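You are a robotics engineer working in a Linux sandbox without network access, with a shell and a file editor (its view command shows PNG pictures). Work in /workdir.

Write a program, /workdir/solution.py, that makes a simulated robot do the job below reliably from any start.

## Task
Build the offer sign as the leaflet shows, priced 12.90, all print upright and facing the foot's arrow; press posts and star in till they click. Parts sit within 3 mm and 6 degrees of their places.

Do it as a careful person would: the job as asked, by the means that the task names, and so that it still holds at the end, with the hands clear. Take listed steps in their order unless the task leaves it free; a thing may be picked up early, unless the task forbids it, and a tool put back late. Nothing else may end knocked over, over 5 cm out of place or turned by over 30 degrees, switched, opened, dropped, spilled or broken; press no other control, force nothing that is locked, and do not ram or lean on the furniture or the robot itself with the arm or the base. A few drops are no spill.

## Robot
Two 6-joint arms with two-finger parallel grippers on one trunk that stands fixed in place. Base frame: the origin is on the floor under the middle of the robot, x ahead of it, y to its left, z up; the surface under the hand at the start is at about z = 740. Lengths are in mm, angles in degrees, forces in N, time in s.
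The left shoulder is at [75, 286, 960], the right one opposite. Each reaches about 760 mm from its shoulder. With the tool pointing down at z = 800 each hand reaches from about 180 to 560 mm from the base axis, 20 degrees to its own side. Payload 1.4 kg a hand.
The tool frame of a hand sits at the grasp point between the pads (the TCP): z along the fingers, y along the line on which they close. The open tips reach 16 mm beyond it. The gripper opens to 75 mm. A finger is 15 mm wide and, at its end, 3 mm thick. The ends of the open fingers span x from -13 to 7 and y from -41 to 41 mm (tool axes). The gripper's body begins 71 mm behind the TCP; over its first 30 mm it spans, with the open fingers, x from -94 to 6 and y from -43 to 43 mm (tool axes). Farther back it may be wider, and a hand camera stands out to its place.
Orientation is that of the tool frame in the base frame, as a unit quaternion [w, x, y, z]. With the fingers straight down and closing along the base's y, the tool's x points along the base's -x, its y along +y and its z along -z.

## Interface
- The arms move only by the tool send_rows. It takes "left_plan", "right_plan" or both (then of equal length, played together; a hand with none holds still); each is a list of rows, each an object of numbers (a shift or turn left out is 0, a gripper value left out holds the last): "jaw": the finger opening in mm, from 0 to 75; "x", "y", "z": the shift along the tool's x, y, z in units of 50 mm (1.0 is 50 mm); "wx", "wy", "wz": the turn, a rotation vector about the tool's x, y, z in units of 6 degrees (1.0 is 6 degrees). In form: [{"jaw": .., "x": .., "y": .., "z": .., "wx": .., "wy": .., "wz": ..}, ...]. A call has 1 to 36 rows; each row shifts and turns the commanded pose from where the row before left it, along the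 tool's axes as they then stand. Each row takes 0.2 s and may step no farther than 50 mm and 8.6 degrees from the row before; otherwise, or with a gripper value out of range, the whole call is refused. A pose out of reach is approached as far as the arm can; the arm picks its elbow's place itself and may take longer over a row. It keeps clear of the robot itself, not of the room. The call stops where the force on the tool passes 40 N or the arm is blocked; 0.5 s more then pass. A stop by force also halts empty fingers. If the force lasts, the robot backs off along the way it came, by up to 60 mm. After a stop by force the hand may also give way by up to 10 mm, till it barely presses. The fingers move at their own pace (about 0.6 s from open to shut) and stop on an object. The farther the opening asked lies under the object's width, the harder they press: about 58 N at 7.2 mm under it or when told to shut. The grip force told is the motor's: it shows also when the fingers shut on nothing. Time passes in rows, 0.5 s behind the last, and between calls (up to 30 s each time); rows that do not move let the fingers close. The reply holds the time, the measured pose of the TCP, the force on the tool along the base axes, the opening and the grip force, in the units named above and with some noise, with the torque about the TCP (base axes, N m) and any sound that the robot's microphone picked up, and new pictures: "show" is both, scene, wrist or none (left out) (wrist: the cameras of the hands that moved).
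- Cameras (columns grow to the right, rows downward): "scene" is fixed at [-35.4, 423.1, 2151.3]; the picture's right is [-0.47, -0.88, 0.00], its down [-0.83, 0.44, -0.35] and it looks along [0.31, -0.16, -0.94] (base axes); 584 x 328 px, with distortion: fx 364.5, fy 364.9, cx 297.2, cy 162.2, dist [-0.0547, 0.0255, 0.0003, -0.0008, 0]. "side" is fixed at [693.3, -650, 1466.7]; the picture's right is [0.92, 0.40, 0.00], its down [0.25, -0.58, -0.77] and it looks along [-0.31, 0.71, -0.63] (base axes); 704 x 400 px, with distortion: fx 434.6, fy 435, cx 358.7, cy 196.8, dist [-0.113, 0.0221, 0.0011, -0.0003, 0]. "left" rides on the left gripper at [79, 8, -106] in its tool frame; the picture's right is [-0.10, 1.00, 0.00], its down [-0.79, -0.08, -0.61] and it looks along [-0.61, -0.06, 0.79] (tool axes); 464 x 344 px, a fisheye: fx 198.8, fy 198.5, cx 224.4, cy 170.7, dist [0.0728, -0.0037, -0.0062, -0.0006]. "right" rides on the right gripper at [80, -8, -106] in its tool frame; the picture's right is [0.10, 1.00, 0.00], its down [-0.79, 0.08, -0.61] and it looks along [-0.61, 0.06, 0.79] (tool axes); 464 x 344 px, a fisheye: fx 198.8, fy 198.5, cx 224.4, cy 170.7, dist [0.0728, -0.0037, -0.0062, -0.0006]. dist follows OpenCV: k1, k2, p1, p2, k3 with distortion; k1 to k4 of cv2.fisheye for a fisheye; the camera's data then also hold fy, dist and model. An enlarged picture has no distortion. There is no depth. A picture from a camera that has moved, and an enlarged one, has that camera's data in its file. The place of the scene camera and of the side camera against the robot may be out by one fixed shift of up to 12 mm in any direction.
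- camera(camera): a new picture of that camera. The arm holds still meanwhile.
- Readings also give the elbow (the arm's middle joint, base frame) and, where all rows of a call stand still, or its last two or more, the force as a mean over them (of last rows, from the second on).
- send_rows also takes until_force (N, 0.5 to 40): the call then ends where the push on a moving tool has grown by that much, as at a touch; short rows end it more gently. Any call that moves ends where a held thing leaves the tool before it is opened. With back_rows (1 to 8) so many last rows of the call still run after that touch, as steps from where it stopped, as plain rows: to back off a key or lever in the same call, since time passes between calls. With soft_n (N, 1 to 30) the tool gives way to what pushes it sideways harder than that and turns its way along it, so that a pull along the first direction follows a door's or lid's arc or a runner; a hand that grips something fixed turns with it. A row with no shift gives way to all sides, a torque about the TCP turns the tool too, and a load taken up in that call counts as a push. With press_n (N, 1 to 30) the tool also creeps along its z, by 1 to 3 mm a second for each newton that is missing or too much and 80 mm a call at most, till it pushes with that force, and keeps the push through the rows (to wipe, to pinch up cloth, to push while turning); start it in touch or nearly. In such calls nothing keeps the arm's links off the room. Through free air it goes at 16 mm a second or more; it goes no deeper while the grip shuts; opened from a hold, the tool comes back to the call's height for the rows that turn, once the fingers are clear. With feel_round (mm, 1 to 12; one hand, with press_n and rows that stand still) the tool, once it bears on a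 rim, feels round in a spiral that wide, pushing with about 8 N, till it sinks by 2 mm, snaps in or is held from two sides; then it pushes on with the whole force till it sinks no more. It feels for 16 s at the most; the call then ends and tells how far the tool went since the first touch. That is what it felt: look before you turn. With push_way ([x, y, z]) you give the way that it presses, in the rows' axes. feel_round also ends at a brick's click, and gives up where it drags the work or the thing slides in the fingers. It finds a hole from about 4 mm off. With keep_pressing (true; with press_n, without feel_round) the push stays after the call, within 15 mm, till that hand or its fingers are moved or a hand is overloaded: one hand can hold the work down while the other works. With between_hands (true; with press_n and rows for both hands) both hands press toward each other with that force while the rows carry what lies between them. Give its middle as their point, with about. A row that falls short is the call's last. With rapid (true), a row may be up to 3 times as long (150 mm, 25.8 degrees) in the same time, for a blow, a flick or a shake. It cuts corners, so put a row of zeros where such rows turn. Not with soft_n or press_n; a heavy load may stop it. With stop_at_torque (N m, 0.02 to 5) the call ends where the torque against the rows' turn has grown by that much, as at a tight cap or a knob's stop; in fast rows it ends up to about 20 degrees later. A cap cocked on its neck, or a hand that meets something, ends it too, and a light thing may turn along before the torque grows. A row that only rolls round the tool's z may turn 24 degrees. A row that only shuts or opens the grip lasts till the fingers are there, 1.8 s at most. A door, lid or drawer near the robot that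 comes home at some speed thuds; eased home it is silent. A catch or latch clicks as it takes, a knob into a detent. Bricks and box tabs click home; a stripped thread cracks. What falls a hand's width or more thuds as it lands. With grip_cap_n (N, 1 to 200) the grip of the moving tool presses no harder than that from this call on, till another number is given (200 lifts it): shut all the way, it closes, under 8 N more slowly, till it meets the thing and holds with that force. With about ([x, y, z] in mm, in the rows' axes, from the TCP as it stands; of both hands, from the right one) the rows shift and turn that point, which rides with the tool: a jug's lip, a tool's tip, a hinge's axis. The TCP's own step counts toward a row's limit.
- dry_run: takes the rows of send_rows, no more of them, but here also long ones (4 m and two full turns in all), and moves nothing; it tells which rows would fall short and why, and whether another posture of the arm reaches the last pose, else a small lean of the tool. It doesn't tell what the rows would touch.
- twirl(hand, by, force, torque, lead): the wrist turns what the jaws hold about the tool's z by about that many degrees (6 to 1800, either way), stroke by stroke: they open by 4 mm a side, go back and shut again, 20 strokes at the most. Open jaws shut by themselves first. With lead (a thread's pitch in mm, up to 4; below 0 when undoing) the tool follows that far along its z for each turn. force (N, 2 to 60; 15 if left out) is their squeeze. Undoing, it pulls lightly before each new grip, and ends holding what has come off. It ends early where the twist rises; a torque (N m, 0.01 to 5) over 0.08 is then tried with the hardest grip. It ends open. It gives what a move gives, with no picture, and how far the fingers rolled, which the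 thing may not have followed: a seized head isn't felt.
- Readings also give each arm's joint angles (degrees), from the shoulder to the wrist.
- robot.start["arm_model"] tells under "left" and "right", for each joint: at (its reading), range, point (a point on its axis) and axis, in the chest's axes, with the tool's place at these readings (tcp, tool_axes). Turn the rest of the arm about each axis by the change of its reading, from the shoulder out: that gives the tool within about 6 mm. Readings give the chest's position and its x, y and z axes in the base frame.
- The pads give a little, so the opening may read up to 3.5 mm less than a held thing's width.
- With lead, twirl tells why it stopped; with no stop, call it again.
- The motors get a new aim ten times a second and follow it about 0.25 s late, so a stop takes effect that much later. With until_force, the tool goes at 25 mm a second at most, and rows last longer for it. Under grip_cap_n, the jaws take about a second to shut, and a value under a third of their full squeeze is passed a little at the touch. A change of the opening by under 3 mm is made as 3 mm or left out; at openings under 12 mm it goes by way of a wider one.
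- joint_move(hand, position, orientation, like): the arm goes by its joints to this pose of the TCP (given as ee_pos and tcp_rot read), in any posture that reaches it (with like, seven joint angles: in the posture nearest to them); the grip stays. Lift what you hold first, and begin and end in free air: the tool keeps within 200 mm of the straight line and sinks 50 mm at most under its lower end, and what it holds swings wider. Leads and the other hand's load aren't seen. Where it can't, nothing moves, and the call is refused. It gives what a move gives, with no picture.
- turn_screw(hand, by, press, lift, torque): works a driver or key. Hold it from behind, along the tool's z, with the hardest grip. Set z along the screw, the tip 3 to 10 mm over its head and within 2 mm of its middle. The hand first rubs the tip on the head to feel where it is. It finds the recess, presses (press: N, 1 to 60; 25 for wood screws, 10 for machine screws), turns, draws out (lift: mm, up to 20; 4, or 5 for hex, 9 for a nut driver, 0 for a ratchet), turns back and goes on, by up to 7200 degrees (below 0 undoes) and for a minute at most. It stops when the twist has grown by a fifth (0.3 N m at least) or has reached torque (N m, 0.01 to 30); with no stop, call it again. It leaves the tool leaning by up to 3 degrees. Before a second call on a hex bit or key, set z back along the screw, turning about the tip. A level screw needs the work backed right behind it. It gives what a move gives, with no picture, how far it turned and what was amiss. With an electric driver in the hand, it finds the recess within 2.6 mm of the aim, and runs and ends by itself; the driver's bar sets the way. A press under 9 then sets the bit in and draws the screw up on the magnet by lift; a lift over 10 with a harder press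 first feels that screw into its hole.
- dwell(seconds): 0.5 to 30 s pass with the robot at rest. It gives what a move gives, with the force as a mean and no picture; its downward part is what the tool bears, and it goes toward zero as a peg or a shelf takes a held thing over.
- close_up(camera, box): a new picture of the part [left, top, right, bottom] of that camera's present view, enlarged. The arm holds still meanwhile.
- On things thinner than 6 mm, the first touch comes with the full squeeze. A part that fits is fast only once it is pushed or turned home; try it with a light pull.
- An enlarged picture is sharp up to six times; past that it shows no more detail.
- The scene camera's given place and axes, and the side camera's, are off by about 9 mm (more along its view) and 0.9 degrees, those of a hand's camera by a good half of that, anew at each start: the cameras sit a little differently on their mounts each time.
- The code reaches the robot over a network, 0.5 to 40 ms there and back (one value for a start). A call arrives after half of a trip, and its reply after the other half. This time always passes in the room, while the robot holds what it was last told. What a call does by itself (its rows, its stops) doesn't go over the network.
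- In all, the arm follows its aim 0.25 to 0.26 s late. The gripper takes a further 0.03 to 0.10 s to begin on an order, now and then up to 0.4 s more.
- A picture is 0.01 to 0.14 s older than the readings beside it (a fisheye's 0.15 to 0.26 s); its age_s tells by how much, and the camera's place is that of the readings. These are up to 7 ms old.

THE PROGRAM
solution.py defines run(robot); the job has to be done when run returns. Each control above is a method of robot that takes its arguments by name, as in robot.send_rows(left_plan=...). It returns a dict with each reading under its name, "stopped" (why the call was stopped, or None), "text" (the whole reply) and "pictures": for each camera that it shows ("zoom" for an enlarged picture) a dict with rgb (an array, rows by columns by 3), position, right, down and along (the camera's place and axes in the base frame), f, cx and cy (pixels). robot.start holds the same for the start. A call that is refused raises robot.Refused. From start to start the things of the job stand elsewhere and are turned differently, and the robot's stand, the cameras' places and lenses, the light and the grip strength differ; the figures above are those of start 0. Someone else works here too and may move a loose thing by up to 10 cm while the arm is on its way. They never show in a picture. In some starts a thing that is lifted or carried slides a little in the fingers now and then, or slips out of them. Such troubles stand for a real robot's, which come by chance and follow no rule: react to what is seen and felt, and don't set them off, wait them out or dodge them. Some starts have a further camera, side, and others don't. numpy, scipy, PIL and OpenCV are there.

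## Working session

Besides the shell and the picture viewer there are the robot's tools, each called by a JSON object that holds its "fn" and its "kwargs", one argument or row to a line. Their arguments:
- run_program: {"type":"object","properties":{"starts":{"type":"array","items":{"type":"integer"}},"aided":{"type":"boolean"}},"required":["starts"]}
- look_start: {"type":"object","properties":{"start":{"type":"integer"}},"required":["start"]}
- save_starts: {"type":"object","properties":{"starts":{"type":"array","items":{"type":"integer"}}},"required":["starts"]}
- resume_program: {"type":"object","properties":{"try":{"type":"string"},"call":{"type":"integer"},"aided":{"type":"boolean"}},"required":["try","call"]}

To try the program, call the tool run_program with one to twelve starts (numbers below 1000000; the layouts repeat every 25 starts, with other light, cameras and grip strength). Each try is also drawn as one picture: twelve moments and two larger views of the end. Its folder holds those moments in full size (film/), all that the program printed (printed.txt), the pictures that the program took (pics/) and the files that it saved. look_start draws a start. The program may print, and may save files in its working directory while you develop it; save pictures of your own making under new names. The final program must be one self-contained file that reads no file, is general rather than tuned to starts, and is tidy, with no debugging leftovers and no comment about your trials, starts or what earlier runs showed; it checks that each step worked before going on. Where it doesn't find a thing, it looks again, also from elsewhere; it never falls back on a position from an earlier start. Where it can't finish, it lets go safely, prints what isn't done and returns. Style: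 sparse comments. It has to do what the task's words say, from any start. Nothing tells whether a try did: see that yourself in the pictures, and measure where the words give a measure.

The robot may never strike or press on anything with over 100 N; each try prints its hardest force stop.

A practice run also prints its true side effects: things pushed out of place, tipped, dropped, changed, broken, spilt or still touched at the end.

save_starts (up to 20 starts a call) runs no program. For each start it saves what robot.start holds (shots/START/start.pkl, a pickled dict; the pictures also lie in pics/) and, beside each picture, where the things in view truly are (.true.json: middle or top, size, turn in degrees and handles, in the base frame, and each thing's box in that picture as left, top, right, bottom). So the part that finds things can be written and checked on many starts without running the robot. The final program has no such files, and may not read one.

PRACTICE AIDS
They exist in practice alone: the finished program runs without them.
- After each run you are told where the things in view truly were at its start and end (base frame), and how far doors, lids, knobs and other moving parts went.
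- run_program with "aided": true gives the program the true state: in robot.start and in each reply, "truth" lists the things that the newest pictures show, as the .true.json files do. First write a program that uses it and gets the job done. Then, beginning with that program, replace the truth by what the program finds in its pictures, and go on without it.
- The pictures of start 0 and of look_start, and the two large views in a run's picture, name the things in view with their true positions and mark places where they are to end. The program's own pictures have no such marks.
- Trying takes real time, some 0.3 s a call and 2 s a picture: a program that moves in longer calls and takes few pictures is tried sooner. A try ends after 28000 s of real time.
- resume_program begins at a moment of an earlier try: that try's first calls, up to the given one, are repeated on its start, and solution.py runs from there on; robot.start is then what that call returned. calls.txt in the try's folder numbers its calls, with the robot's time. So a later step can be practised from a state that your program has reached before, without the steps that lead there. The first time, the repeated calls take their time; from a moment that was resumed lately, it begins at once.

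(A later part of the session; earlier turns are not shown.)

```bash
cd /workdir; python3 fin.py; cmp solution.py v/solution_060.py && echo same; cut -c1-220 runs/061_start266/log.txt | tail -190
```

```text
undefined set()
unused {'run'}
unused attrs {'data'}
candidates {'score'}
2824 lines, longest 146 over 140: 3
same
[271 533s] lifted 4.1
[272 533s]   fit#60 held d3.1 leaf 79/79 slatb 84/75 names 77/77 heads 71/71 star 56/56 pricc 68/68
[272 533s]     guesses [15.7 11.2  8.9  2.4 -3.8  8.6 -1.9 -0.5]
[272 533s] in hand [ 1.4 -0.1  3.8 -0.  -0.1 -0.2]
[278 547s]   fit#61 hover d3.5 foot 64/64 names 57/56 tileb 71/71 postb 62/62 post 75/75 post 61/61 leaf 12/12 slatb 82/82 heads 41/41 star 55/55 top  68/68 pricc 63/59
[278 547s]     guesses [ 17.7  12.  -10.2 -10.8 -14.5]
[278 547s] in hand [ 1.9  0.   2.5  0.2 -0.1 -0.1]
[287 555s]   fit#63 mouth d4.5 foot 63/62 names 67/67 tileb 66/66 postb 59/59 post 73/72 post 55/55 leaf 33/33 slatb 78/75 star 30/30 pricc 63/53
[287 555s] hover 6 seen [-1.  -0.7 -0.1] at [-2.5 -1.1 -5.5] hand [ 2.   0.1  2.7  0.3 -0.2 -0.1]
[288 560s]   guide -8 0 0 0 0.8 0 1 [-0.6 -0.8  8.2] [-0.  -0.1 -0.1]
[289 565s]   guide -121 0 0 0 0 0 0 [ -0.4   0.5 120.3] [-0.1 -0.2  0.3]
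[295 571s]   fit#65 seated d3.3 foot 57/46 names 84/84 post 76/69 post 52/52
[295 571s]     guesses [  8.7 -11.7   3.4]
[295 571s] seated [0.  0.3 0.7 0.4 0.1 0.1] [0.  0.3 0.7 0.4 0.1 0.1]
[295 571s] == price cassette left m22 x-30 z14 yaw-0 p10 r0 s18 [-1.  0.]
[300 586s]   fit#67 near d1.7 foot 62/62 slatb 75/75 star 61/61 pricc 63/63
[302 588s]   fit#68 close d2.4 slatb 51/51 pricc 76/72
[304 590s] grasp miss [-0.8  0.   0.8 -0.1  0.2 -0. ]
[305 592s] shut 17.4 [-0.7 -1.2  1.1  0.3  0.3  0.1]
[307 596s] lifted 17.4
[308 596s]   fit#69 held d2.1 foot 69/68 slatb 79/79 star 58/58 pricc 73/70
[308 596s]     guesses [45.7 40.  39.5]
[308 596s] in hand [ 1.2 -0.3  1.1 -0.  -0.1 -0.2]
[314 611s]   fit#70 hover d2.2 foot 59/59 names 80/80 postb 54/54 post 73/73 pricc 63/56 leaf 25/18 slatb 78/71 heads 72/72 star 41/41 post 56/54
[314 611s]     guesses [45.2 39.7 36.8]
[314 611s] in hand [ 1.4 -0.3  1.3 -0.1 -0.2 -0.2]
[319 616s]   fit#72 mouth d3.9 foot 53/53 names 79/79 post 70/70 pricc 58/53 leaf 25/24 slatb 81/69 heads 64/64 star 52/52 post 51/51
[319 616s] hover 6 seen [-1.1 -0.9 -0.1] at [-3.  -0.9 -5.1] hand [ 1.3 -0.3  1.3 -0.  -0.2 -0.2]
[320 620s]   guide -8 0 0 0 0.8 0 1 [-0.8  0.1  9.9] [ 0.2 -0.2 -0.1]
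[321 625s]   guide -103 0 0 0 0 0 0 [ -0.4   0.6 106.6] [0.  0.  0.3]
[327 631s]   fit#74 seated d3.3 foot 47/47 tileb 56/56 post 83/77 post 57/57 pricc 62/51 leaf 37/37 slatb 57/42 names 86/86 star 51/51
[327 631s]     guesses [ 43.5 -50.1 -37.7  34.6]
[327 631s] seated [-0.1  0.7  0.3 -0.5 -0.2 -0.1] [-0.1  0.7  0.3 -0.5 -0.2 -0.1]
[327 631s] == tile right m24 x7 z58 yaw180 p25 r0 s0 [-1. -1.]
[333 649s]   fit#76 near d1.7 foot 49/49 tileb 87/84 tile 61/61 tile 52/52 tile 63/63 tile 44/44 tile 48/48 tile 67/67 post 59/59
[335 651s]   fit#77 close d2.4 foot 56/55 tileb 81/58 tile 53/53 tile 46/46 tile 58/58 tile 54/54 tile 60/60
[337 654s] grasp miss [ 1.  -0.1  1.7  0.2 -0.1 -0.3]
[338 655s] shut 4.0 [ 1.2  0.6  2.3 -0.  -0.3 -0.3]
[340 659s] lifted 4.0
[341 659s]   fit#78 held d1.7 foot 63/63 tileb 90/90 tile 48/48 tile 70/60 tile 61/61 tile 63/63
[341 659s]     guesses [16.7  2.2 -2.4  4.5  0.5]
[341 659s] in hand [-1.5  0.   1.7 -0.  -0.6 -0.1]
[347 674s]   fit#79 hover d5.9 foot 77/77 tile 74/73 post 62/62 top  57/57 pricc 52/51 post 45/45
[347 674s]     guesses [ 12.    6.5 -18.8]
[347 674s] in hand [-2.4 -0.4  1.1 -0.2 -0.6  0.2]
[353 682s]   fit#81 mouth d4.9 foot 71/71 tile 72/70 post 75/71 pricc 60/44
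[353 682s] hover 20 seen [-1.8 -0.1  1.6] at [ -4.1  -3.6 -18.3] hand [-1.9 -0.5  1.5 -0.2 -0.7  0.6]
[362 689s]   fit#83 mouth d3.0 foot 73/73 tile 77/77 post 72/72 pricc 61/38
[362 689s] hover 6 seen [-0.1  0.2 -0.2] at [-3.1 -1.7 -5.1] hand [-1.9 -0.6  1.4 -0.2 -0.7  0.9]
[363 691s]   guide -3 1 1 0 0 0 1.5 [-2.  -3.9 -0.4] [12.4 -2.6 -0.3]
[364 694s]   guide -6 0 1 0 1 1 2 [2.5 1.2 3.4] [12.1 -2.5  0.3]
[365 696s]   guide -7 0 0 0 0.8 0.8 2.5 [ 2.7  1.3 11.7] [-0.1  0.4  0.5]
[366 698s]   guide -14 0 0 0 0 0 3 [ 1.3 -1.1 11.9] [ 0.2  0.3 -0.1]
[372 704s]   fit#85 seated d4.0 foot 70/66 tile 66/55 post 89/89 pricc 53/38
[372 704s] seated [-0.4  0.4  0.1 -0.4 -0.1 -0.2] [-0.5 -0.2 -0.2 -0.6 -0.1 -0.3]
[372 704s] == tile right m23 x-7 z59 yaw180 p12 r0 s0 [ 1. -1.]
[377 717s]   fit#87 near d1.4 foot 75/75 tileb 92/91 tile 52/52 tile 77/66 tile 61/61 tile 62/61 post 68/68
[379 719s]   fit#88 close d2.5 foot 71/71 tileb 92/92 tile 71/69 post 53/53
[381 722s] grasp miss [-0.2  0.7  1.1 -0.1  0.1 -0.2]
[382 723s] shut 4.0 [-0.2  0.4  1.2  0.   0.  -0.2]
[384 727s] lifted 4.0
[385 727s]   fit#89 held d2.6 foot 68/68 tileb 91/91 tile 63/62 post 69/69
[385 727s]     guesses [15.1  8.5 -1.  -1.9 -1.2]
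[385 727s] in hand [-1.9  0.1  0.   0.1 -0.5  0. ]
[391 743s]   fit#90 hover d4.9 foot 71/70 tile 66/66 post 36/36 post 68/66 pricc 38/34 tileb 58/58 tile 49/49 tile 52/52
[391 743s]     guesses [ 12.4   6.1 -17.4 -10.6 -11.6]
[391 743s] in hand [-1.4  0.   0.1  0.1 -0.1 -0.1]
[398 751s]   fit#92 mouth d3.9 foot 62/62 tile 61/57 post 70/68 pricc 32/8 names 31/31 tileb 76/76 tile 31/31
[398 751s] hover 20 seen [ 0.6  0.4 -0.7] at [ -1.5  -2.9 -20. ] hand [-1.5  0.   0.3  0.1  0.1 -0.2]
[406 757s]   fit#94 mouth d4.7 foot 60/59 tile 58/54 post 69/69 pricc 34/10 names 33/33 tileb 75/75 tile 30/30
[406 757s] hover 6 seen [ 1.4 -0.8  0.8] at [-1.4 -3.3 -4.5] hand [-1.5  0.   0.2  0.1  0.2 -0.3]
[407 760s]   guide -3 1 1 0 0 0 1.5 [-3.4 -3.4  0.4] [12.3  3.  -0. ]
[408 762s]   guide -6 0 1 0 1 1 2 [ 0.7 -0.4  3.1] [12.2  3.1  0.1]
[409 764s]   guide -7 0 0 0 0.8 0.8 2.5 [ 1.5  1.7 13.2] [-0.6 -0.2  0.1]
[410 766s]   guide -14 0 0 0 0 0 3 [-1.5  0.4 13.8] [-0.1  0.1 -0.1]
[416 772s]   fit#96 seated d4.6 foot 91/91 post 72/66 pricc 15/15 tile 58/48
[416 772s] seated [ 0.7  0.3 -1.4  0.7  0.4 -0.6] [ 0.7 -0.4 -1.7  0.4  0.4 -0.6]
[416 772s] == tile right m23 x7 z59 yaw180 p12 r0 s0 [ 1. -1.]
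[421 787s]   fit#98 near d1.8 foot 53/53 tileb 78/70 tile 51/51 tile 54/54 tile 53/53 tile 61/61
[423 789s]   fit#99 close d2.2 tileb 87/86 tile 47/47 tile 63/62 tile 64/64
[427 793s] grasp miss [ 1.   2.3  1.4 -0.7  0.3  0.1]
[428 795s] shut 4.0 [ 0.9  1.8  1.3 -0.5  0.3  0.3]
[430 799s] lifted 4.0
[431 799s]   fit#100 held d1.9 foot 49/49 tileb 93/93 tile 61/61 tile 68/68
[431 799s]     guesses [12.9  3.2  0.5  2.2 -4.1]
[431 799s] in hand [-3.9  0.4  0.3  0.4  0.7  0. ]
[433 804s]    ! send_rows stopped in row 17 (right hand): the held thing left the tool; the commanded pose is now the measured one ['heard: thud']
[433 804s] TROUBLE the right arm was stopped: stopped in row 17 (right hand): the held thing left the tool; the commanded pose is now the measured one 
[444 818s]   fit#101 stock d1.8 leaf 87/84 foot 73/73 slatb 61/54 heads 32/32 star 31/31 tileb 92/92 tile 62/62 tile 64/64 tile 61/61 tile 65/65 tile 67/61 postb 91/85 post 70/63 post 77/77 pricc 47/47 top  87/81
[450 825s]   fit#104 tour d1.3 leaf 60/60 foot 65/65 slatb 80/80 names 60/60 heads 43/43 star 11/11 tile 41/41 postb 69/69 post 71/71 post 47/47 top  75/75 pricc 34/34
[453 830s]   fit#105 tour d1.8 foot 58/58 tileb 70/70 tile 22/22 tile 49/49 tile 14/14 postb 66/66 post 65/59 post 38/38 pricc 31/31
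[456 836s]   fit#106 tour d2.5 leaf 66/66 foot 64/64 slatb 70/70 heads 63/63 star 18/18 post 75/75 top  66/66
[459 841s]   fit#107 tour d2.0 leaf 56/53 foot 61/61 slatb 77/66 tileb 60/58 tile 45/45 tile 44/44 tile 59/59 tile 45/45 postb 71/71 post 50/50 pricc 34/34
[464 856s]   fit#108 tour d2.2 leaf 71/71 foot 66/66 slatb 64/64 heads 56/56 tileb 86/86 tile 56/56 tile 65/65 tile 41/41 tile 56/56 postb 80/80 post 65/65 pricc 34/34
[467 860s]   fit#109 tour d1.5 leaf 65/65 foot 75/75 slatb 65/65 heads 54/54 tileb 92/92 tile 56/56 tile 36/36 post 40/40 post 76/76 pricc 28/28
[470 867s]   fit#110 tour d2.9 tileb 88/88 tile 69/69 tile 45/45 postb 84/84
[473 872s]   fit#111 tour d1.7 leaf 71/71 foot 66/62 slatb 73/72 names 76/76 heads 61/61 tileb 86/86 tile 52/52 tile 62/62 post 64/64 post 66/66 top  66/66 pricc 41/41
[475 880s] hunt tile 0.09 place -0.69
[479 892s]   fit#112 tour d3.1 foot 58/57 slatb 55/55 tileb 75/75 tile 31/31 tile 56/56 postb 69/69 post 29/29 post 47/47 pricc 56/44 tile 23/23
[483 897s]   fit#113 tour d1.8 foot 60/56 names 50/50 tileb 72/72 tile 29/29 tile 51/51 tile 24/24 postb 71/71 post 67/67 post 66/66 pricc 44/44 tile 13/13
[487 905s]   fit#114 tour d2.3 leaf 26/26 foot 51/46 slatb 66/66 names 84/84 heads 55/55 tile 60/60 tile 58/40 post 80/80 post 51/51 pricc 51/33
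[491 918s]   which way [27.  26.  26.8 25.9] [0. 0. 0. 0.]
[491 918s]   fit#115 found d1.1 tile 61/47
[491 918s] found 0.44 0.61 [385.6  58.  785. ] up [ 0.4 -0.1 10. ] true [[382.0, 62.0, 784.0]]
[491 918s] TROUBLE no hand can get at the tile 
[498 926s]   fit#118 stock d1.1 leaf 87/84 foot 74/74 slatb 62/55 heads 32/32 star 36/36 tileb 92/92 tile 61/61 tile 63/63 tile 63/63 tile 68/68 tile 61/45 postb 92/91 post 74/70 post 78/78 pricc 46/46 top  89/80
[504 933s]   fit#121 tour d1.2 leaf 55/55 foot 67/67 slatb 79/79 names 61/61 heads 49/49 star 11/11 tile 46/46 postb 70/70 post 72/72 post 46/46 top  74/74 pricc 34/34
[507 937s]   fit#122 tour d1.8 foot 61/61 tileb 66/66 tile 23/23 tile 49/49 tile 18/18 postb 59/59 post 63/58 post 38/38 pricc 32/32
[510 944s]   fit#123 tour d2.5 leaf 65/65 foot 69/69 slatb 73/73 heads 62/62 star 20/20 post 72/72 top  65/65
[513 949s]   fit#124 tour d1.7 leaf 56/53 foot 62/62 slatb 76/67 tileb 61/57 tile 48/48 tile 45/45 tile 65/65 tile 46/46 postb 70/70 post 53/53 pricc 34/34
[518 963s]   fit#125 tour d2.1 leaf 71/71 foot 65/65 slatb 68/68 heads 57/57 tileb 86/86 tile 56/56 tile 66/66 tile 40/40 tile 55/55 postb 80/80 post 66/66 pricc 37/37
[521 968s]   fit#126 tour d1.1 leaf 67/67 foot 75/75 slatb 62/62 heads 55/55 tileb 92/92 tile 57/57 tile 38/38 post 37/37 post 77/77 pricc 27/27
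[524 975s]   fit#127 tour d2.3 tileb 88/88 tile 68/68 tile 45/45 postb 85/85
[527 979s]   fit#128 tour d1.5 leaf 71/71 foot 65/62 slatb 72/71 names 77/77 heads 59/59 star 15/15 tileb 86/86 tile 54/54 tile 66/66 post 65/65 post 70/70 top  69/69 pricc 42/42
[529 988s] hunt tile 0.20 place -0.69
[532 998s]   fit#129 tour d2.1 foot 57/57 tile 57/57 tile 47/47 post 36/36 post 42/42 top  46/46 pricc 51/43 tile 27/27
[536 1003s]   fit#130 tour d1.9 foot 55/48 tileb 71/71 tile 28/28 tile 54/54 tile 21/21 postb 70/70 post 71/71 post 45/45 pricc 50/50 tile 27/27
[540 1011s]   fit#131 tour d1.6 leaf 32/32 foot 46/46 slatb 63/63 names 82/82 heads 45/45 tileb 66/66 tile 46/46 tile 67/67 post 20/20 post 53/53 pricc 49/36
[544 1021s]   which way [34.  34.  34.  34.1] [0. 0. 0. 0.]
[544 1021s]   fit#132 found d1.6 tile 71/65
[544 1021s] found 0.31 0.71 [385.3  59.8 784.5] up [  0.    0.1 -10. ] true [[382.0, 62.0, 784.0]]
[544 1021s] TROUBLE no hand can get at the tile 
[551 1030s]   fit#135 stock d0.8 leaf 87/84 foot 75/75 slatb 61/54 heads 32/32 star 39/39 tileb 92/92 tile 61/61 tile 63/63 tile 64/64 tile 69/69 tile 61/46 postb 93/91 post 75/71 post 78/77 pricc 47/47 top  90/80
[557 1036s]   fit#138 tour d1.3 leaf 55/55 foot 67/67 slatb 80/80 names 64/64 heads 40/40 star 14/14 tile 46/46 postb 69/69 post 72/72 post 45/45 top  72/72 pricc 34/34
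[560 1041s]   fit#139 tour d1.8 foot 61/61 tileb 67/67 tile 28/28 tile 47/47 tile 16/16 postb 67/67 post 63/58 post 42/42 pricc 34/34
[563 1048s]   fit#140 tour d2.6 leaf 67/67 foot 65/65 slatb 73/73 heads 62/62 star 19/19 post 75/75 top  65/65
[566 1052s]   fit#141 tour d1.5 leaf 58/56 foot 63/63 slatb 76/67 tileb 58/55 tile 45/45 tile 46/46 tile 62/62 tile 49/49 postb 72/72 post 51/51 pricc 34/34
[571 1067s]   fit#142 tour d1.9 leaf 71/71 foot 66/66 slatb 55/55 heads 54/54 tileb 86/86 tile 55/55 tile 67/67 tile 43/43 tile 56/56 postb 80/80 post 67/67 pricc 32/32
[574 1072s]   fit#143 tour d1.3 leaf 67/67 foot 75/75 slatb 64/64 heads 56/56 tileb 92/92 tile 59/59 tile 39/39 post 46/46 post 76/76 pricc 28/28
[577 1078s]   fit#144 tour d2.3 tileb 89/89 tile 68/68 tile 45/45 postb 85/85
[580 1083s]   fit#145 tour d1.4 leaf 72/72 foot 65/62 slatb 74/73 names 79/79 heads 61/61 tileb 87/87 tile 57/57 tile 66/66 post 62/62 post 67/67 top  66/66 pricc 44/41
[582 1091s] hunt tile 0.09 place -0.70
[585 1102s]   fit#146 tour d2.8 foot 59/59 tile 62/60 tile 50/50 post 52/52 pricc 52/44 tile 26/26
[589 1106s]   fit#147 tour d2.1 foot 60/58 names 55/55 tileb 76/76 tile 24/24 tile 53/52 tile 39/39 postb 70/70 post 61/51 post 55/55 pricc 45/45 tile 19/19
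[593 1114s]   fit#148 tour d2.1 leaf 43/43 foot 67/65 slatb 55/55 names 81/81 heads 44/44 tileb 78/78 tile 54/54 tile 49/49 tile 61/61 post 60/60 post 53/53 top  62/62 pricc 35/27
[597 1124s]   which way [28.6 29.1 28.7 29.2] [0. 0. 0. 0.]
[597 1124s]   fit#149 found d1.9 tile 62/57
[597 1124s] found 0.32 0.62 [385.2  59.6 784.7] up [  0.2   0.1 -10. ] true [[382.0, 62.0, 784.0]]
[597 1124s] TROUBLE no hand can get at the tile 
[604 1132s]   fit#152 stock d0.6 leaf 87/84 foot 75/75 slatb 61/54 heads 32/31 star 39/39 tileb 92/92 tile 61/61 tile 64/64 tile 65/65 tile 68/68 tile 61/46 postb 93/91 post 73/68 post 78/77 pricc 47/47 top  90/81
[610 1139s]   fit#155 tour d1.3 leaf 59/59 foot 67/67 slatb 80/80 names 65/65 heads 44/44 star 7/7 tileb 58/58 tile 47/47 postb 67/67 post 74/74 post 46/46 top  74/74 pricc 33/33
[613 1144s]   fit#156 tour d1.8 foot 61/61 tileb 67/67 tile 28/28 tile 48/48 tile 18/18 postb 67/67 post 62/57 post 39/39 pricc 31/31
[616 1150s]   fit#157 tour d2.5 leaf 66/66 foot 64/64 slatb 75/75 heads 62/62 star 20/20 post 74/74 top  67/67
[619 1155s]   fit#158 tour d1.6 leaf 58/56 foot 64/64 slatb 77/69 tileb 59/54 tile 47/47 tile 42/42 tile 62/62 tile 49/49 postb 71/71 post 54/54 pricc 35/35
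[624 1170s]   fit#159 tour d1.8 leaf 71/71 foot 64/64 slatb 66/66 heads 59/59 tileb 85/85 tile 57/57 tile 66/66 tile 39/39 tile 57/57 postb 80/80 post 68/68 pricc 36/36
[627 1174s]   fit#160 tour d1.4 leaf 66/66 foot 74/74 slatb 64/64 heads 57/57 tileb 92/92 tile 59/59 tile 41/41 post 42/42 post 78/78 pricc 27/27
[630 1181s]   fit#161 tour d2.1 tileb 89/89 tile 51/51 tile 65/65 tile 47/47 postb 85/85
[633 1186s]   fit#162 tour d1.2 leaf 72/72 foot 65/62 slatb 73/73 names 79/79 heads 64/64 star 14/14 tileb 86/86 tile 58/58 tile 67/67 post 62/62 post 68/68 top  67/67 pricc 44/42
[635 1194s] hunt tile 0.15 place -0.69
[638 1205s]   fit#163 tour d3.4 foot 56/56 names 66/66 tile 64/64 tile 50/50 post 46/46 post 50/50 pricc 50/40 tile 32/32
[642 1210s]   fit#164 tour d1.6 foot 55/54 slatb 76/76 heads 40/40 tileb 72/72 tile 37/37 tile 40/40 tile 45/45 postb 56/56 post 71/70 post 44/44 pricc 41/41 tile 36/36
[646 1218s]   fit#165 tour d2.5 leaf 16/16 foot 52/52 slatb 65/65 names 87/87 heads 62/62 tile 46/46 tile 64/61 post 72/72 post 44/44 pricc 49/29
[649 1252s]   which way [31.2 31.2 31.2 31.2] [0. 0. 0. 0.]
[649 1252s]   fit#166 found d2.8 tile 62/57
[649 1252s] found 0.29 0.62 [384.7  62.2 784.9] up [-0.2  0.2 10. ] true [[382.0, 62.0, 784.0]]
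[649 1252s] TROUBLE no hand can get at the tile 
[658 1265s]   fit#169 stock d0.5 leaf 88/86 foot 75/75 slatb 61/54 heads 33/32 star 37/37 tileb 92/92 tile 61/61 tile 63/63 tile 63/63 tile 69/69 tile 62/49 postb 93/91 post 76/72 post 78/77 pricc 45/45 top  91/82
[664 1272s]   fit#172 tour d1.0 leaf 55/55 foot 67/67 slatb 81/81 names 66/66 heads 47/47 star 10/10 tile 46/46 postb 69/69 post 74/74 post 44/44 top  75/75 pricc 32/32
[667 1276s]   fit#173 tour d1.6 foot 60/60 tileb 67/67 tile 31/31 tile 52/52 tile 18/18 postb 68/68 post 65/60 post 40/40 pricc 32/32
[670 1283s]   fit#174 tour d2.6 leaf 67/67 foot 65/65 slatb 72/72 heads 62/62 star 19/19 post 75/75 top  66/66
[673 1288s]   fit#175 tour d1.2 leaf 58/57 foot 63/63 slatb 76/68 tileb 62/59 tile 47/47 tile 44/44 tile 61/61 tile 49/49 postb 73/73 post 53/53 pricc 34/34
[678 1302s]   fit#176 tour d1.7 leaf 71/71 foot 66/66 slatb 58/58 heads 57/57 tileb 86/86 tile 57/57 tile 68/68 tile 57/57 tile 56/56 postb 80/80 post 68/68 pricc 33/33
[681 1307s]   fit#177 tour d1.2 leaf 68/68 foot 75/75 slatb 62/62 heads 55/55 tileb 92/92 tile 57/57 tile 41/41 post 46/46 post 77/77 pricc 27/27
[684 1314s]   fit#178 tour d1.7 tileb 89/89 tile 66/66 tile 44/44 postb 85/85
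[687 1318s]   fit#179 tour d1.4 leaf 72/72 foot 66/64 slatb 71/68 names 78/78 heads 61/61 star 17/17 tileb 87/87 tile 58/58 tile 70/70 post 67/67 post 70/70 top  65/65 pricc 44/41
[689 1327s] hunt tile 0.20 place -0.69
[692 1338s]   fit#180 tour d4.1 foot 61/61 names 80/80 tile 50/50 post 55/55 pricc 52/42 tile 65/65
[696 1345s]   fit#181 tour d1.9 foot 62/60 names 56/56 tileb 70/70 tile 57/57 tile 64/64 postb 59/59 post 73/67 post 50/50 pricc 40/40 tile 56/56
[700 1358s]   fit#182 tour d2.9 foot 64/64 slatb 67/65 names 76/76 heads 40/40 tile 50/50 tile 52/36 post 70/70 post 50/50 pricc 46/24
[704 1370s]   which way [26.2 26.1 26.1 26.2] [0. 0. 0. 0.]
[704 1370s]   fit#183 found d2.3 tile 63/50
[704 1370s] found 0.21 0.63 [384.2  63.4 784.8] up [  0.1   0.1 -10. ] true [[382.0, 62.0, 784.0]]
[704 1370s] TROUBLE no hand can get at the tile 
[711 1378s]   fit#186 stock d0.5 leaf 88/84 foot 74/73 slatb 62/55 heads 32/31 star 36/36 tileb 92/92 tile 61/61 tile 63/63 tile 64/64 tile 68/68 tile 63/51 postb 93/90 post 73/68 post 77/75 pricc 45/45 top  91/82
[717 1384s]   fit#189 tour d1.2 leaf 55/55 foot 66/66 slatb 81/81 names 65/65 heads 46/46 star 11/11 tile 48/48 postb 66/66 post 72/72 post 43/43 top  74/74 pricc 35/35
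[720 1389s]   fit#190 tour d1.2 foot 62/62 tileb 66/66 tile 33/33 tile 48/48 tile 18/18 postb 61/61 post 67/66 post 39/39 pricc 35/35
[723 1396s]   fit#191 tour d2.1 leaf 67/67 foot 65/65 slatb 73/73 heads 62/62 star 20/20 post 74/74 top  68/68
[726 1401s]   fit#192 tour d1.5 leaf 59/59 foot 63/63 slatb 76/66 tileb 61/59 tile 45/45 tile 43/43 tile 63/63 tile 45/45 postb 70/69 post 53/53 pricc 35/35
[731 1415s]   fit#193 tour d1.9 leaf 71/71 foot 65/65 slatb 62/62 heads 51/51 tileb 85/85 tile 56/56 tile 66/66 tile 56/56 tile 57/57 postb 80/80 post 67/67 pricc 33/33
[734 1420s]   fit#194 tour d1.4 leaf 67/67 foot 75/75 slatb 64/64 heads 55/55 tileb 92/92 tile 57/57 tile 41/41 post 42/42 post 76/76 pricc 28/28
[737 1426s]   fit#195 tour d1.8 tileb 88/88 tile 68/68 tile 44/44 postb 85/85
[740 1431s]   fit#196 tour d1.5 leaf 72/72 foot 66/64 slatb 73/72 names 78/78 heads 60/60 star 14/14 tileb 87/87 tile 59/59 tile 70/70 post 63/63 post 70/70 top  68/68 pricc 44/42
[742 1440s] hunt tile 0.19 place -0.68
[745 1450s]   fit#197 tour d2.9 foot 52/49 names 65/65 tile 62/61 post 58/58 post 29/29 pricc 48/33 tile 24/24
[749 1456s]   fit#198 tour d1.3 foot 57/53 tileb 72/72 tile 43/43 tile 49/49 tile 51/51 postb 66/66 post 71/66 post 52/52 pricc 46/46 tile 35/35
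[753 1464s]   fit#199 tour d1.9 foot 56/55 names 77/77 tileb 80/80 tile 45/45 tile 49/49 tile 47/47 post 46/46 post 63/63 top  67/67 pricc 33/33
[757 1474s]   which way [32.7 32.5 32.6 70.1] [ 0.  25.2  0.  97.4]
[757 1474s]   fit#200 found d2.4 tile 68/65
[757 1474s] found 0.25 0.68 [384.2  63.7 784.5] up [  0.1   0.1 -10. ] true [[382.0, 62.0, 784.0]]
[757 1474s] TROUBLE no hand can get at the tile 
```

```bash
cd /workdir; cat src/j_rescue.py src/k_run.py
```

```text
class Job(Builder):
    def which_way(self, step, views):
        """The turn of a part's frame that fits these views best, and whether that is sure."""
        part, before, trials = step.part, step.part.local, []
        scene = self.things + self.hands()
        for T in step.kind.turns:
            part.local, belief = before @ T, Belief()
            belief.loosen(part, (2.5, 2.5, 4, 2, 2, 2), pivot=middle_of(part.shape))
            fit = Fit(belief, [(view, [part]) for view in views], scene, 600)
            match = max(step.mark.match(view, part.pose, scene) for view in views) if step.mark else 0
            trials.append((fit.evidence(part) + 100 * max(match - 0.6, 0), match, T))
        log('  which way', np.array([t[0] for t in trials]), np.array([100 * t[1] for t in trials]))
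        (score, match, T), *others = sorted(trials, key=lambda trial: -trial[0])
        part.local = before
        return T, all(match > max(other[1] + 0.15, 0.55) if step.mark else score > other[0] + 4 for other in others)

    def check_print(self, step):
        """Looks from either side which way round a part stands; if that stays open, it is settled in the hand."""
        part, points = step.part, outline(step.part)
        for way in ((0, -1, 1.2), (0, 1, 1.2), (0.4, -1, 0.8)):
            arm = self.visit(points, part.pose[:3, :3] @ way)
            if arm:
                self.look([arm], points, self.family(part.chain()[-1]), tag='print')
                T, sure = self.which_way(step, [self.picture(arm, points)])
                if sure:
                    part.local = part.local @ T
                    return
        self.fallen.add(part)

    def places(self, step):
        """Where a part may stand inside other things: each with its parent and its pose there."""
        places = [self.homes[step.part]] if step.part in self.homes else []
        if step.way and step.way.corner is not None:
            host, seat = self.host(step)
            places += [(host, seat @ shift(z=z)) for z in np.arange(0, step.depth, 5)]
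        return places

    def close_in(self, hull, part):
        """Adds near views of where the part seems to lie to the hull, and returns them."""
        views, points = [], outline(part)
        for arm, way in itertools.product(sorted(self.arms, key=lambda arm: norm(arm.base[:3, 3] - points.mean(0))),
                                          ((0, 0, 1), (-0.5, 0.9, 1), (-0.5, -0.9, 1))):
            if len(views) < 3 and self.face(arm, points, [way]):
                self.register(self.panorama(arm), 500)
                views.append(self.picture(arm, np.r_[points + 20, points - 20]).freeze())
                hull.add(views[-1], self.without(part) + self.hands())
        for arm in self.arms:
            self.park(arm)
        return views

    def hunt(self, step):
        """Finds a part that has fallen."""
        part, hull = step.part, Hull(step.part.shape, self.things, self.table)
        for view in itertools.chain(self.overview(), *map(self.tour, self.arms)):
            hull.add(view.freeze(), self.things + self.hands())
        guess, lying = hull.likeliest()
        places = [(hull.rate((parent.pose @ local)[None])[0], parent, local) for parent, local in self.places(step)]
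        score, parent, local = max(places, key=lambda place: place[0], default=(-1, None, None))
        log('hunt', part.name, '%.2f' % guess, 'place %.2f' % score); keep(self, hull, 'far')
        self.things, middle = self.things + [part], middle_of(part.shape)
        if score > max(guess - 0.1, 0.25):
            part.parent, part.local = parent, local
            self.belief.loosen(part, 2 * SEATED, keep=0)
            step.entered = parent not in self.blocks
            return self.fallen.discard(part)
        step.entered = False
        for _ in range(3):
            if guess < -0.1:
                break
            part.local = lying
            views = self.close_in(hull, part)
            score, part.local = hull.rest(apply(lying, middle)[:2])
            keep(self, hull, 'near')
            if views:
                part.local = part.local @ self.which_way(step, views)[0]
                self.belief.loosen(part, (2.5, 2.5, 2.5, 2, 2, 2), 0, middle)
                fit = self.fit([(view, [part]) for view in views]); trace(fit, 'found')
                log('found', '%.2f %.2f' % (score, fit.support(part)), apply(part.pose, middle), 'up', 10 * part.pose[2, :3], 'true', [t['centre'] for n, T in truths().items() for t in T if part.name.split()[-1] in n and norm(apply(part.pose, middle) - t['centre']) < 60])
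                if score > -0.1 and fit.support(part) + score / 2 > 0.45:
                    if np.all(np.abs(delta(laid(part.shape, part.local), part.local)) < 2.5):
                        part.local = laid(part.shape, part.local)
                    return self.belief.loosen(part, (2, 2, 2, 1, 1, 1), 0, middle)
            hull.rule_out(apply(part.local, middle)[:2])
            guess, lying = hull.likeliest()
        self.lose(part)
        raise Trouble(f'the {part.name} has fallen and is not to be found')

    def touch(self, arm, touch, part, force):
        """Presses the shut fingertips down on a part."""
        self.park(self.other(arm))
        self.travel(arm, arm.posture(shift(z=40) @ part.pose @ touch), jaw=0)
        self.look([arm], outline(part), [part], doubt=lambda: self.belief.loosen(part, 6 * SEATED), tag='touch')
        self.glide(arm, shift(z=10) @ part.pose @ touch, 8, rest=2)
        self.settle(arm, shift(z=10) @ part.pose @ touch, 2, PAD, 3)
        self.glide(arm, part.pose @ touch, 5, free=False)
        arm.bear(arm.strain(-force * EZ, arm.hand.pose[:3, 3]), 3, 2)
        log('touch', delta(part.pose @ touch, arm.hand.pose))

    def lift_off(self, arm):
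        arm.relax()
        self.glide(arm, shift(z=40) @ arm.hand.pose, 8, free=False)

    def push_home(self, step):
        """Frees a part that has jammed in the grooves; tells the cameras that see it then."""
        step.pressed += 1
        push = best_push(self, step.part)
        if push:
            self.touch(*push, step.part, 3 + 3 * step.pressed)
            self.lift_off(push[0])
        arm = self.visit(outline(step.part), *apply(turn(z=yaw_of(self.foot.pose)), [(0, 1, 0.6), (0, -1, 0.6)]))
        return [arm] if arm else []

    def rake(self, part, holds):
        """Draws a fallen part along under the shut fingertips."""
        try:
            arm, touch, move = best_raking(self, part, holds)
            self.touch(arm, touch, part, 5)
        finally:
            self.lose(part)
        path = many(lambda t: shift(*t * move) @ arm.hand.pose, np.linspace(0, 1, int(norm(move) / 6) + 1)[1:])
        q = arm.posture(path)
        arm.play(q, arm.strain(3 * move / norm(move) - 5 * EZ, path[:, :3, 3], q=q), 2)
        log('raked', delta(path[-1], arm.hand.pose))
        self.lift_off(arm)

    def identify(self, step):
        """Shows a part to the other hand's camera, side by side, till it is sure which way round it is held."""
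        part, arm, shown = step.part, step.way.arm, []
        watcher, face = self.other(arm), step.mark.corner if step.mark else np.eye(4)
        toward = np.array([-0.4, -arm.mirror[0], 0.6])
        sides = [-(part.local @ T @ face)[:3, 1] for T in step.kind.turns]
        for side in sides if len(sides) > 1 else ():
            if any(side @ other > 0.7 for other in shown):
                continue
            shown.append(side)
            self.park(watcher)
            q = self.stations(arm)
            H = arm.links(q)[-1]
            merit = H[:, :3, :3] @ side @ toward - np.abs(H[:, 1, 3]) / 1000 - np.abs(q - arm.q).sum(1) / 2000
            self.travel(arm, *q[np.argsort(-merit)[:4]])
            if self.face(watcher, outline(part), [arm.hand.pose[:3, :3] @ side]):
                self.check_grip(step, self.arms, outline(part), tag='show')
                T, sure = self.which_way(step, [self.picture(eye, outline(part)) for eye in self.arms])
                part.local, step.way = part.local @ T, step.way._replace(grip=inv(T) @ step.way.grip)
                self.shake(step, IN_HAND, keep=0)
                if sure:
                    break
        else:
            if len(sides) > 1:
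                raise Trouble(f'it is not clear which way round the {part.name} is')
        self.fallen.discard(part)

    def regrip(self, step):
        """Gets a part, however it lies or is held, into a grip that it can be put in with."""
        part, relay = step.part, Relay(self, step)
        if part.parent not in self.hands():
            way = relay.lift(self.arms)
            for _ in range(3):
                if part.parent is None and (way is None or way.merit < -25 or step.misses > 2):
                    self.rake(part, relay.holds)
                    self.hunt(step)
                    way, step.misses = relay.lift(self.arms), 0
            if way is None:
                raise Trouble(f'no hand can take up the {part.name}')
            log('== lift', way.arm.side, way.index, 'm%.0f' % way.merit, 'tilt %.0f' % (180 - tilt_of(part.pose @ way.take)))
            self.pick(step, way)
        if part in self.fallen:
            self.identify(step)
        for _ in range(4):
            arm, (index, off) = step.way.arm, relay.nearest(inv(part.local))
            step.way = step.way._replace(index=index, grip=relay.holds[index])
            log('  holds', arm.side, index, 'off %.1f' % off, 'direct %.0f' % relay.direct[arm][index], 'value %.0f' % relay.values[arm][index])
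            if off < 12 and not self.precarious(step) and relay.direct[arm][index] >= relay.values[arm][index] - 5 > -np.inf:
                return
            meeting = relay.meeting(arm)
            if meeting is None:
                return
            log('== pass', meeting[1].arm.side, meeting[1].index, 'm%.0f' % meeting[1].merit)
            self.park(self.other(arm))
            self.travel(arm, meeting[0])
            self.check_grip(step, [arm], outline(part), tag='offer')
            self.pick(step, meeting[1])

    def put_in(self, step):
        """Takes a part to its seat; tells the cameras that see it there, or none if it has not got so far."""
        if step.part in self.fallen or step.part.parent in self.hands() and self.precarious(step):
            self.regrip(step)
        if step.part.parent in self.blocks:
            self.place_block(step)
        way = self.choose(step)
        for remedy in (self.place_foot, lambda: self.regrip(step))[::-1 if step.part.parent in self.hands() else 1]:
            if way is None or way.merit < 0:
                remedy()
                way = self.choose(step)
        if step is not self.undone()[0]:
            return []
        if way is None:
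            raise Trouble(f'no hand can bring the {step.part.name} to its seat')
        if way.arm.held is step.part:
            step.way = way
        else:
            self.pick(step, way)
        eyes = self.watch(step)[0] if step.entered else self.insert(step)
        if eyes:
            self.lower(step)
            self.let_go(step)
        step.values[step.indices == way.index] -= 4  # should it come to another try
        return eyes

    def do(self, step):
        for _ in range(4):
            eyes = self.push_home(step) if step.entered and step.kind.jams and step.pressed < 3 else self.put_in(step)
            step.done = bool(eyes) and self.seated(step, eyes)
            if step is not next(iter(self.undone()), None):
                return
        raise Trouble(f'the {step.part.name} does not go home')

    def retreat(self, arm):
        """Takes a hand, with the part that it may hold, out of whatever it is at."""
        arm.relax()
        step = next((step for step in self.steps if step.part is arm.held), None)
        if arm.held in (self.foot, *self.blocks):
            self.leave(arm)
        elif step and arm.opening < 2:
            self.lose(arm.held)
            arm.held, arm.weight = None, 0.0
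        elif step and step.way.corner is not None and self.depth(step) > min(0.6 * step.depth, 30) and norm(self.tip(step)[:2]) < 6:
            self.let_go(step)
        elif not arm.held and self.clearance(arm, arm.q)[0] < 10:
            arm.hold(3, jaw=min(arm.opening + 12, 75))
        for _ in range(8):
            if self.clearance(arm, arm.q, load=arm.load(), alone=bool(arm.held))[0] < 15:
                G = arm.hand.pose
                inward = (arm.base - G)[:3, 3] * [1, 1, 0]
                ways = [EZ, 0.7 * (EZ + inward / norm(inward)), -G[:3, 2]][:3 - bool(arm.held)]
                ways = np.array([[shift(*d * way) @ G for d in (12, 25)] for way in ways])
                free = [self.clearance(arm, q, load=arm.load()).sum() + 5 * min(room(q[1]), 0) for q in arm.posture(ways)]
                self.glide(arm, ways[np.argmax(free), 1], 8, free=False)

    def recover(self):
        """Frees the hands of all but the part whose turn it is, and looks where everything is."""
        for arm in sorted(self.arms, key=lambda arm: bool(arm.held)):
            self.retreat(arm)
        for arm in self.arms:
            if arm.held and arm.held is not self.undone()[0].part:
                self.put_down(arm)
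        self.take_stock()

    def persist(self, action, *arguments):
        for attempt in range(TRIES):
            try:
                if attempt:
                    self.recover()
                for step in self.undone():
                    if step.part not in self.things:
                        self.hunt(step)
                return action(*arguments)
            except (Trouble, ValueError, self.robot.Refused) as trouble:
                log('TROUBLE', trouble, '' if isinstance(trouble, Trouble) else traceback.format_exc())
                if attempt == TRIES - 1:
                    raise

    def put_down(self, arm):
        """Sets what a hand holds on a free piece of the table, as low as it can lie."""
        part, count = arm.held, 4000
        sides = np.array([laid(part.shape, pose(R=R)) for R in SIDES])[self.rng.integers(24, size=count)]
        places = flats(self.rng.uniform((250, -400, 0), (650, 450, 360), (count, 3))) @ shift(z=-TABLE) @ sides
        q = arm.posture(np.stack([shift(z=z) @ places @ inv(part.local) for z in (2, 30)], axis=1))
        fit = (room(q).min(1) > 3) & (inset(self.table, places[:, :3, 3]) > 120)
        places, q = places[fit], q[fit]
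        merit = gaps(*arm.balls(q[:, 0], load=arm.load()), self.without(part), 30, 0) - 0.1 * spread(places, middle_of(part.shape)[None])[:, 0, 2]
        best = np.argmax(merit + 5 * np.minimum(self.clearance(arm, q[:, 0], alone=True), 3))
        self.park(self.other(arm))
        self.travel(arm, q[best, 1])
        self.glide(arm, shift(z=-2) @ places[best] @ inv(part.local), 6, free=False, rest=3)
        self.release(arm, part, SPARE, True)
        self.fallen.add(part)

    def build(self):
        self.persist(self.survey)
        self.list_steps(self.persist(self.read_tiles))
        for step in self.steps:
            if step.mark and step.kind is not TILE_KIND:
                self.persist(self.check_print, step)
        self.persist(self.take_stock)
        self.persist(self.place_foot)
        for _ in range(2 * len(self.steps)):
            if not self.undone():
                return
            self.persist(self.do, self.undone()[0])
        raise Trouble('parts keep coming loose')

    def withdraw(self):
        """Leaves both hands empty and clear of the work."""
        for action, arm in itertools.product((self.retreat, self.put_down, self.park), self.arms):
            try:
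                if arm.held or action != self.put_down:
                    action(arm)
            except (Trouble, self.robot.Refused) as trouble:
                print('While leaving off:', trouble)
def run(robot):
    job = Job(robot)
    try:
        job.build()
        print('The sign is built.')
    except Exception as trouble:
        print('Had to stop:', trouble)
        print('Not done:', ', '.join(step.part.name for step in job.undone()) or 'the whole sign')
    job.withdraw()
```

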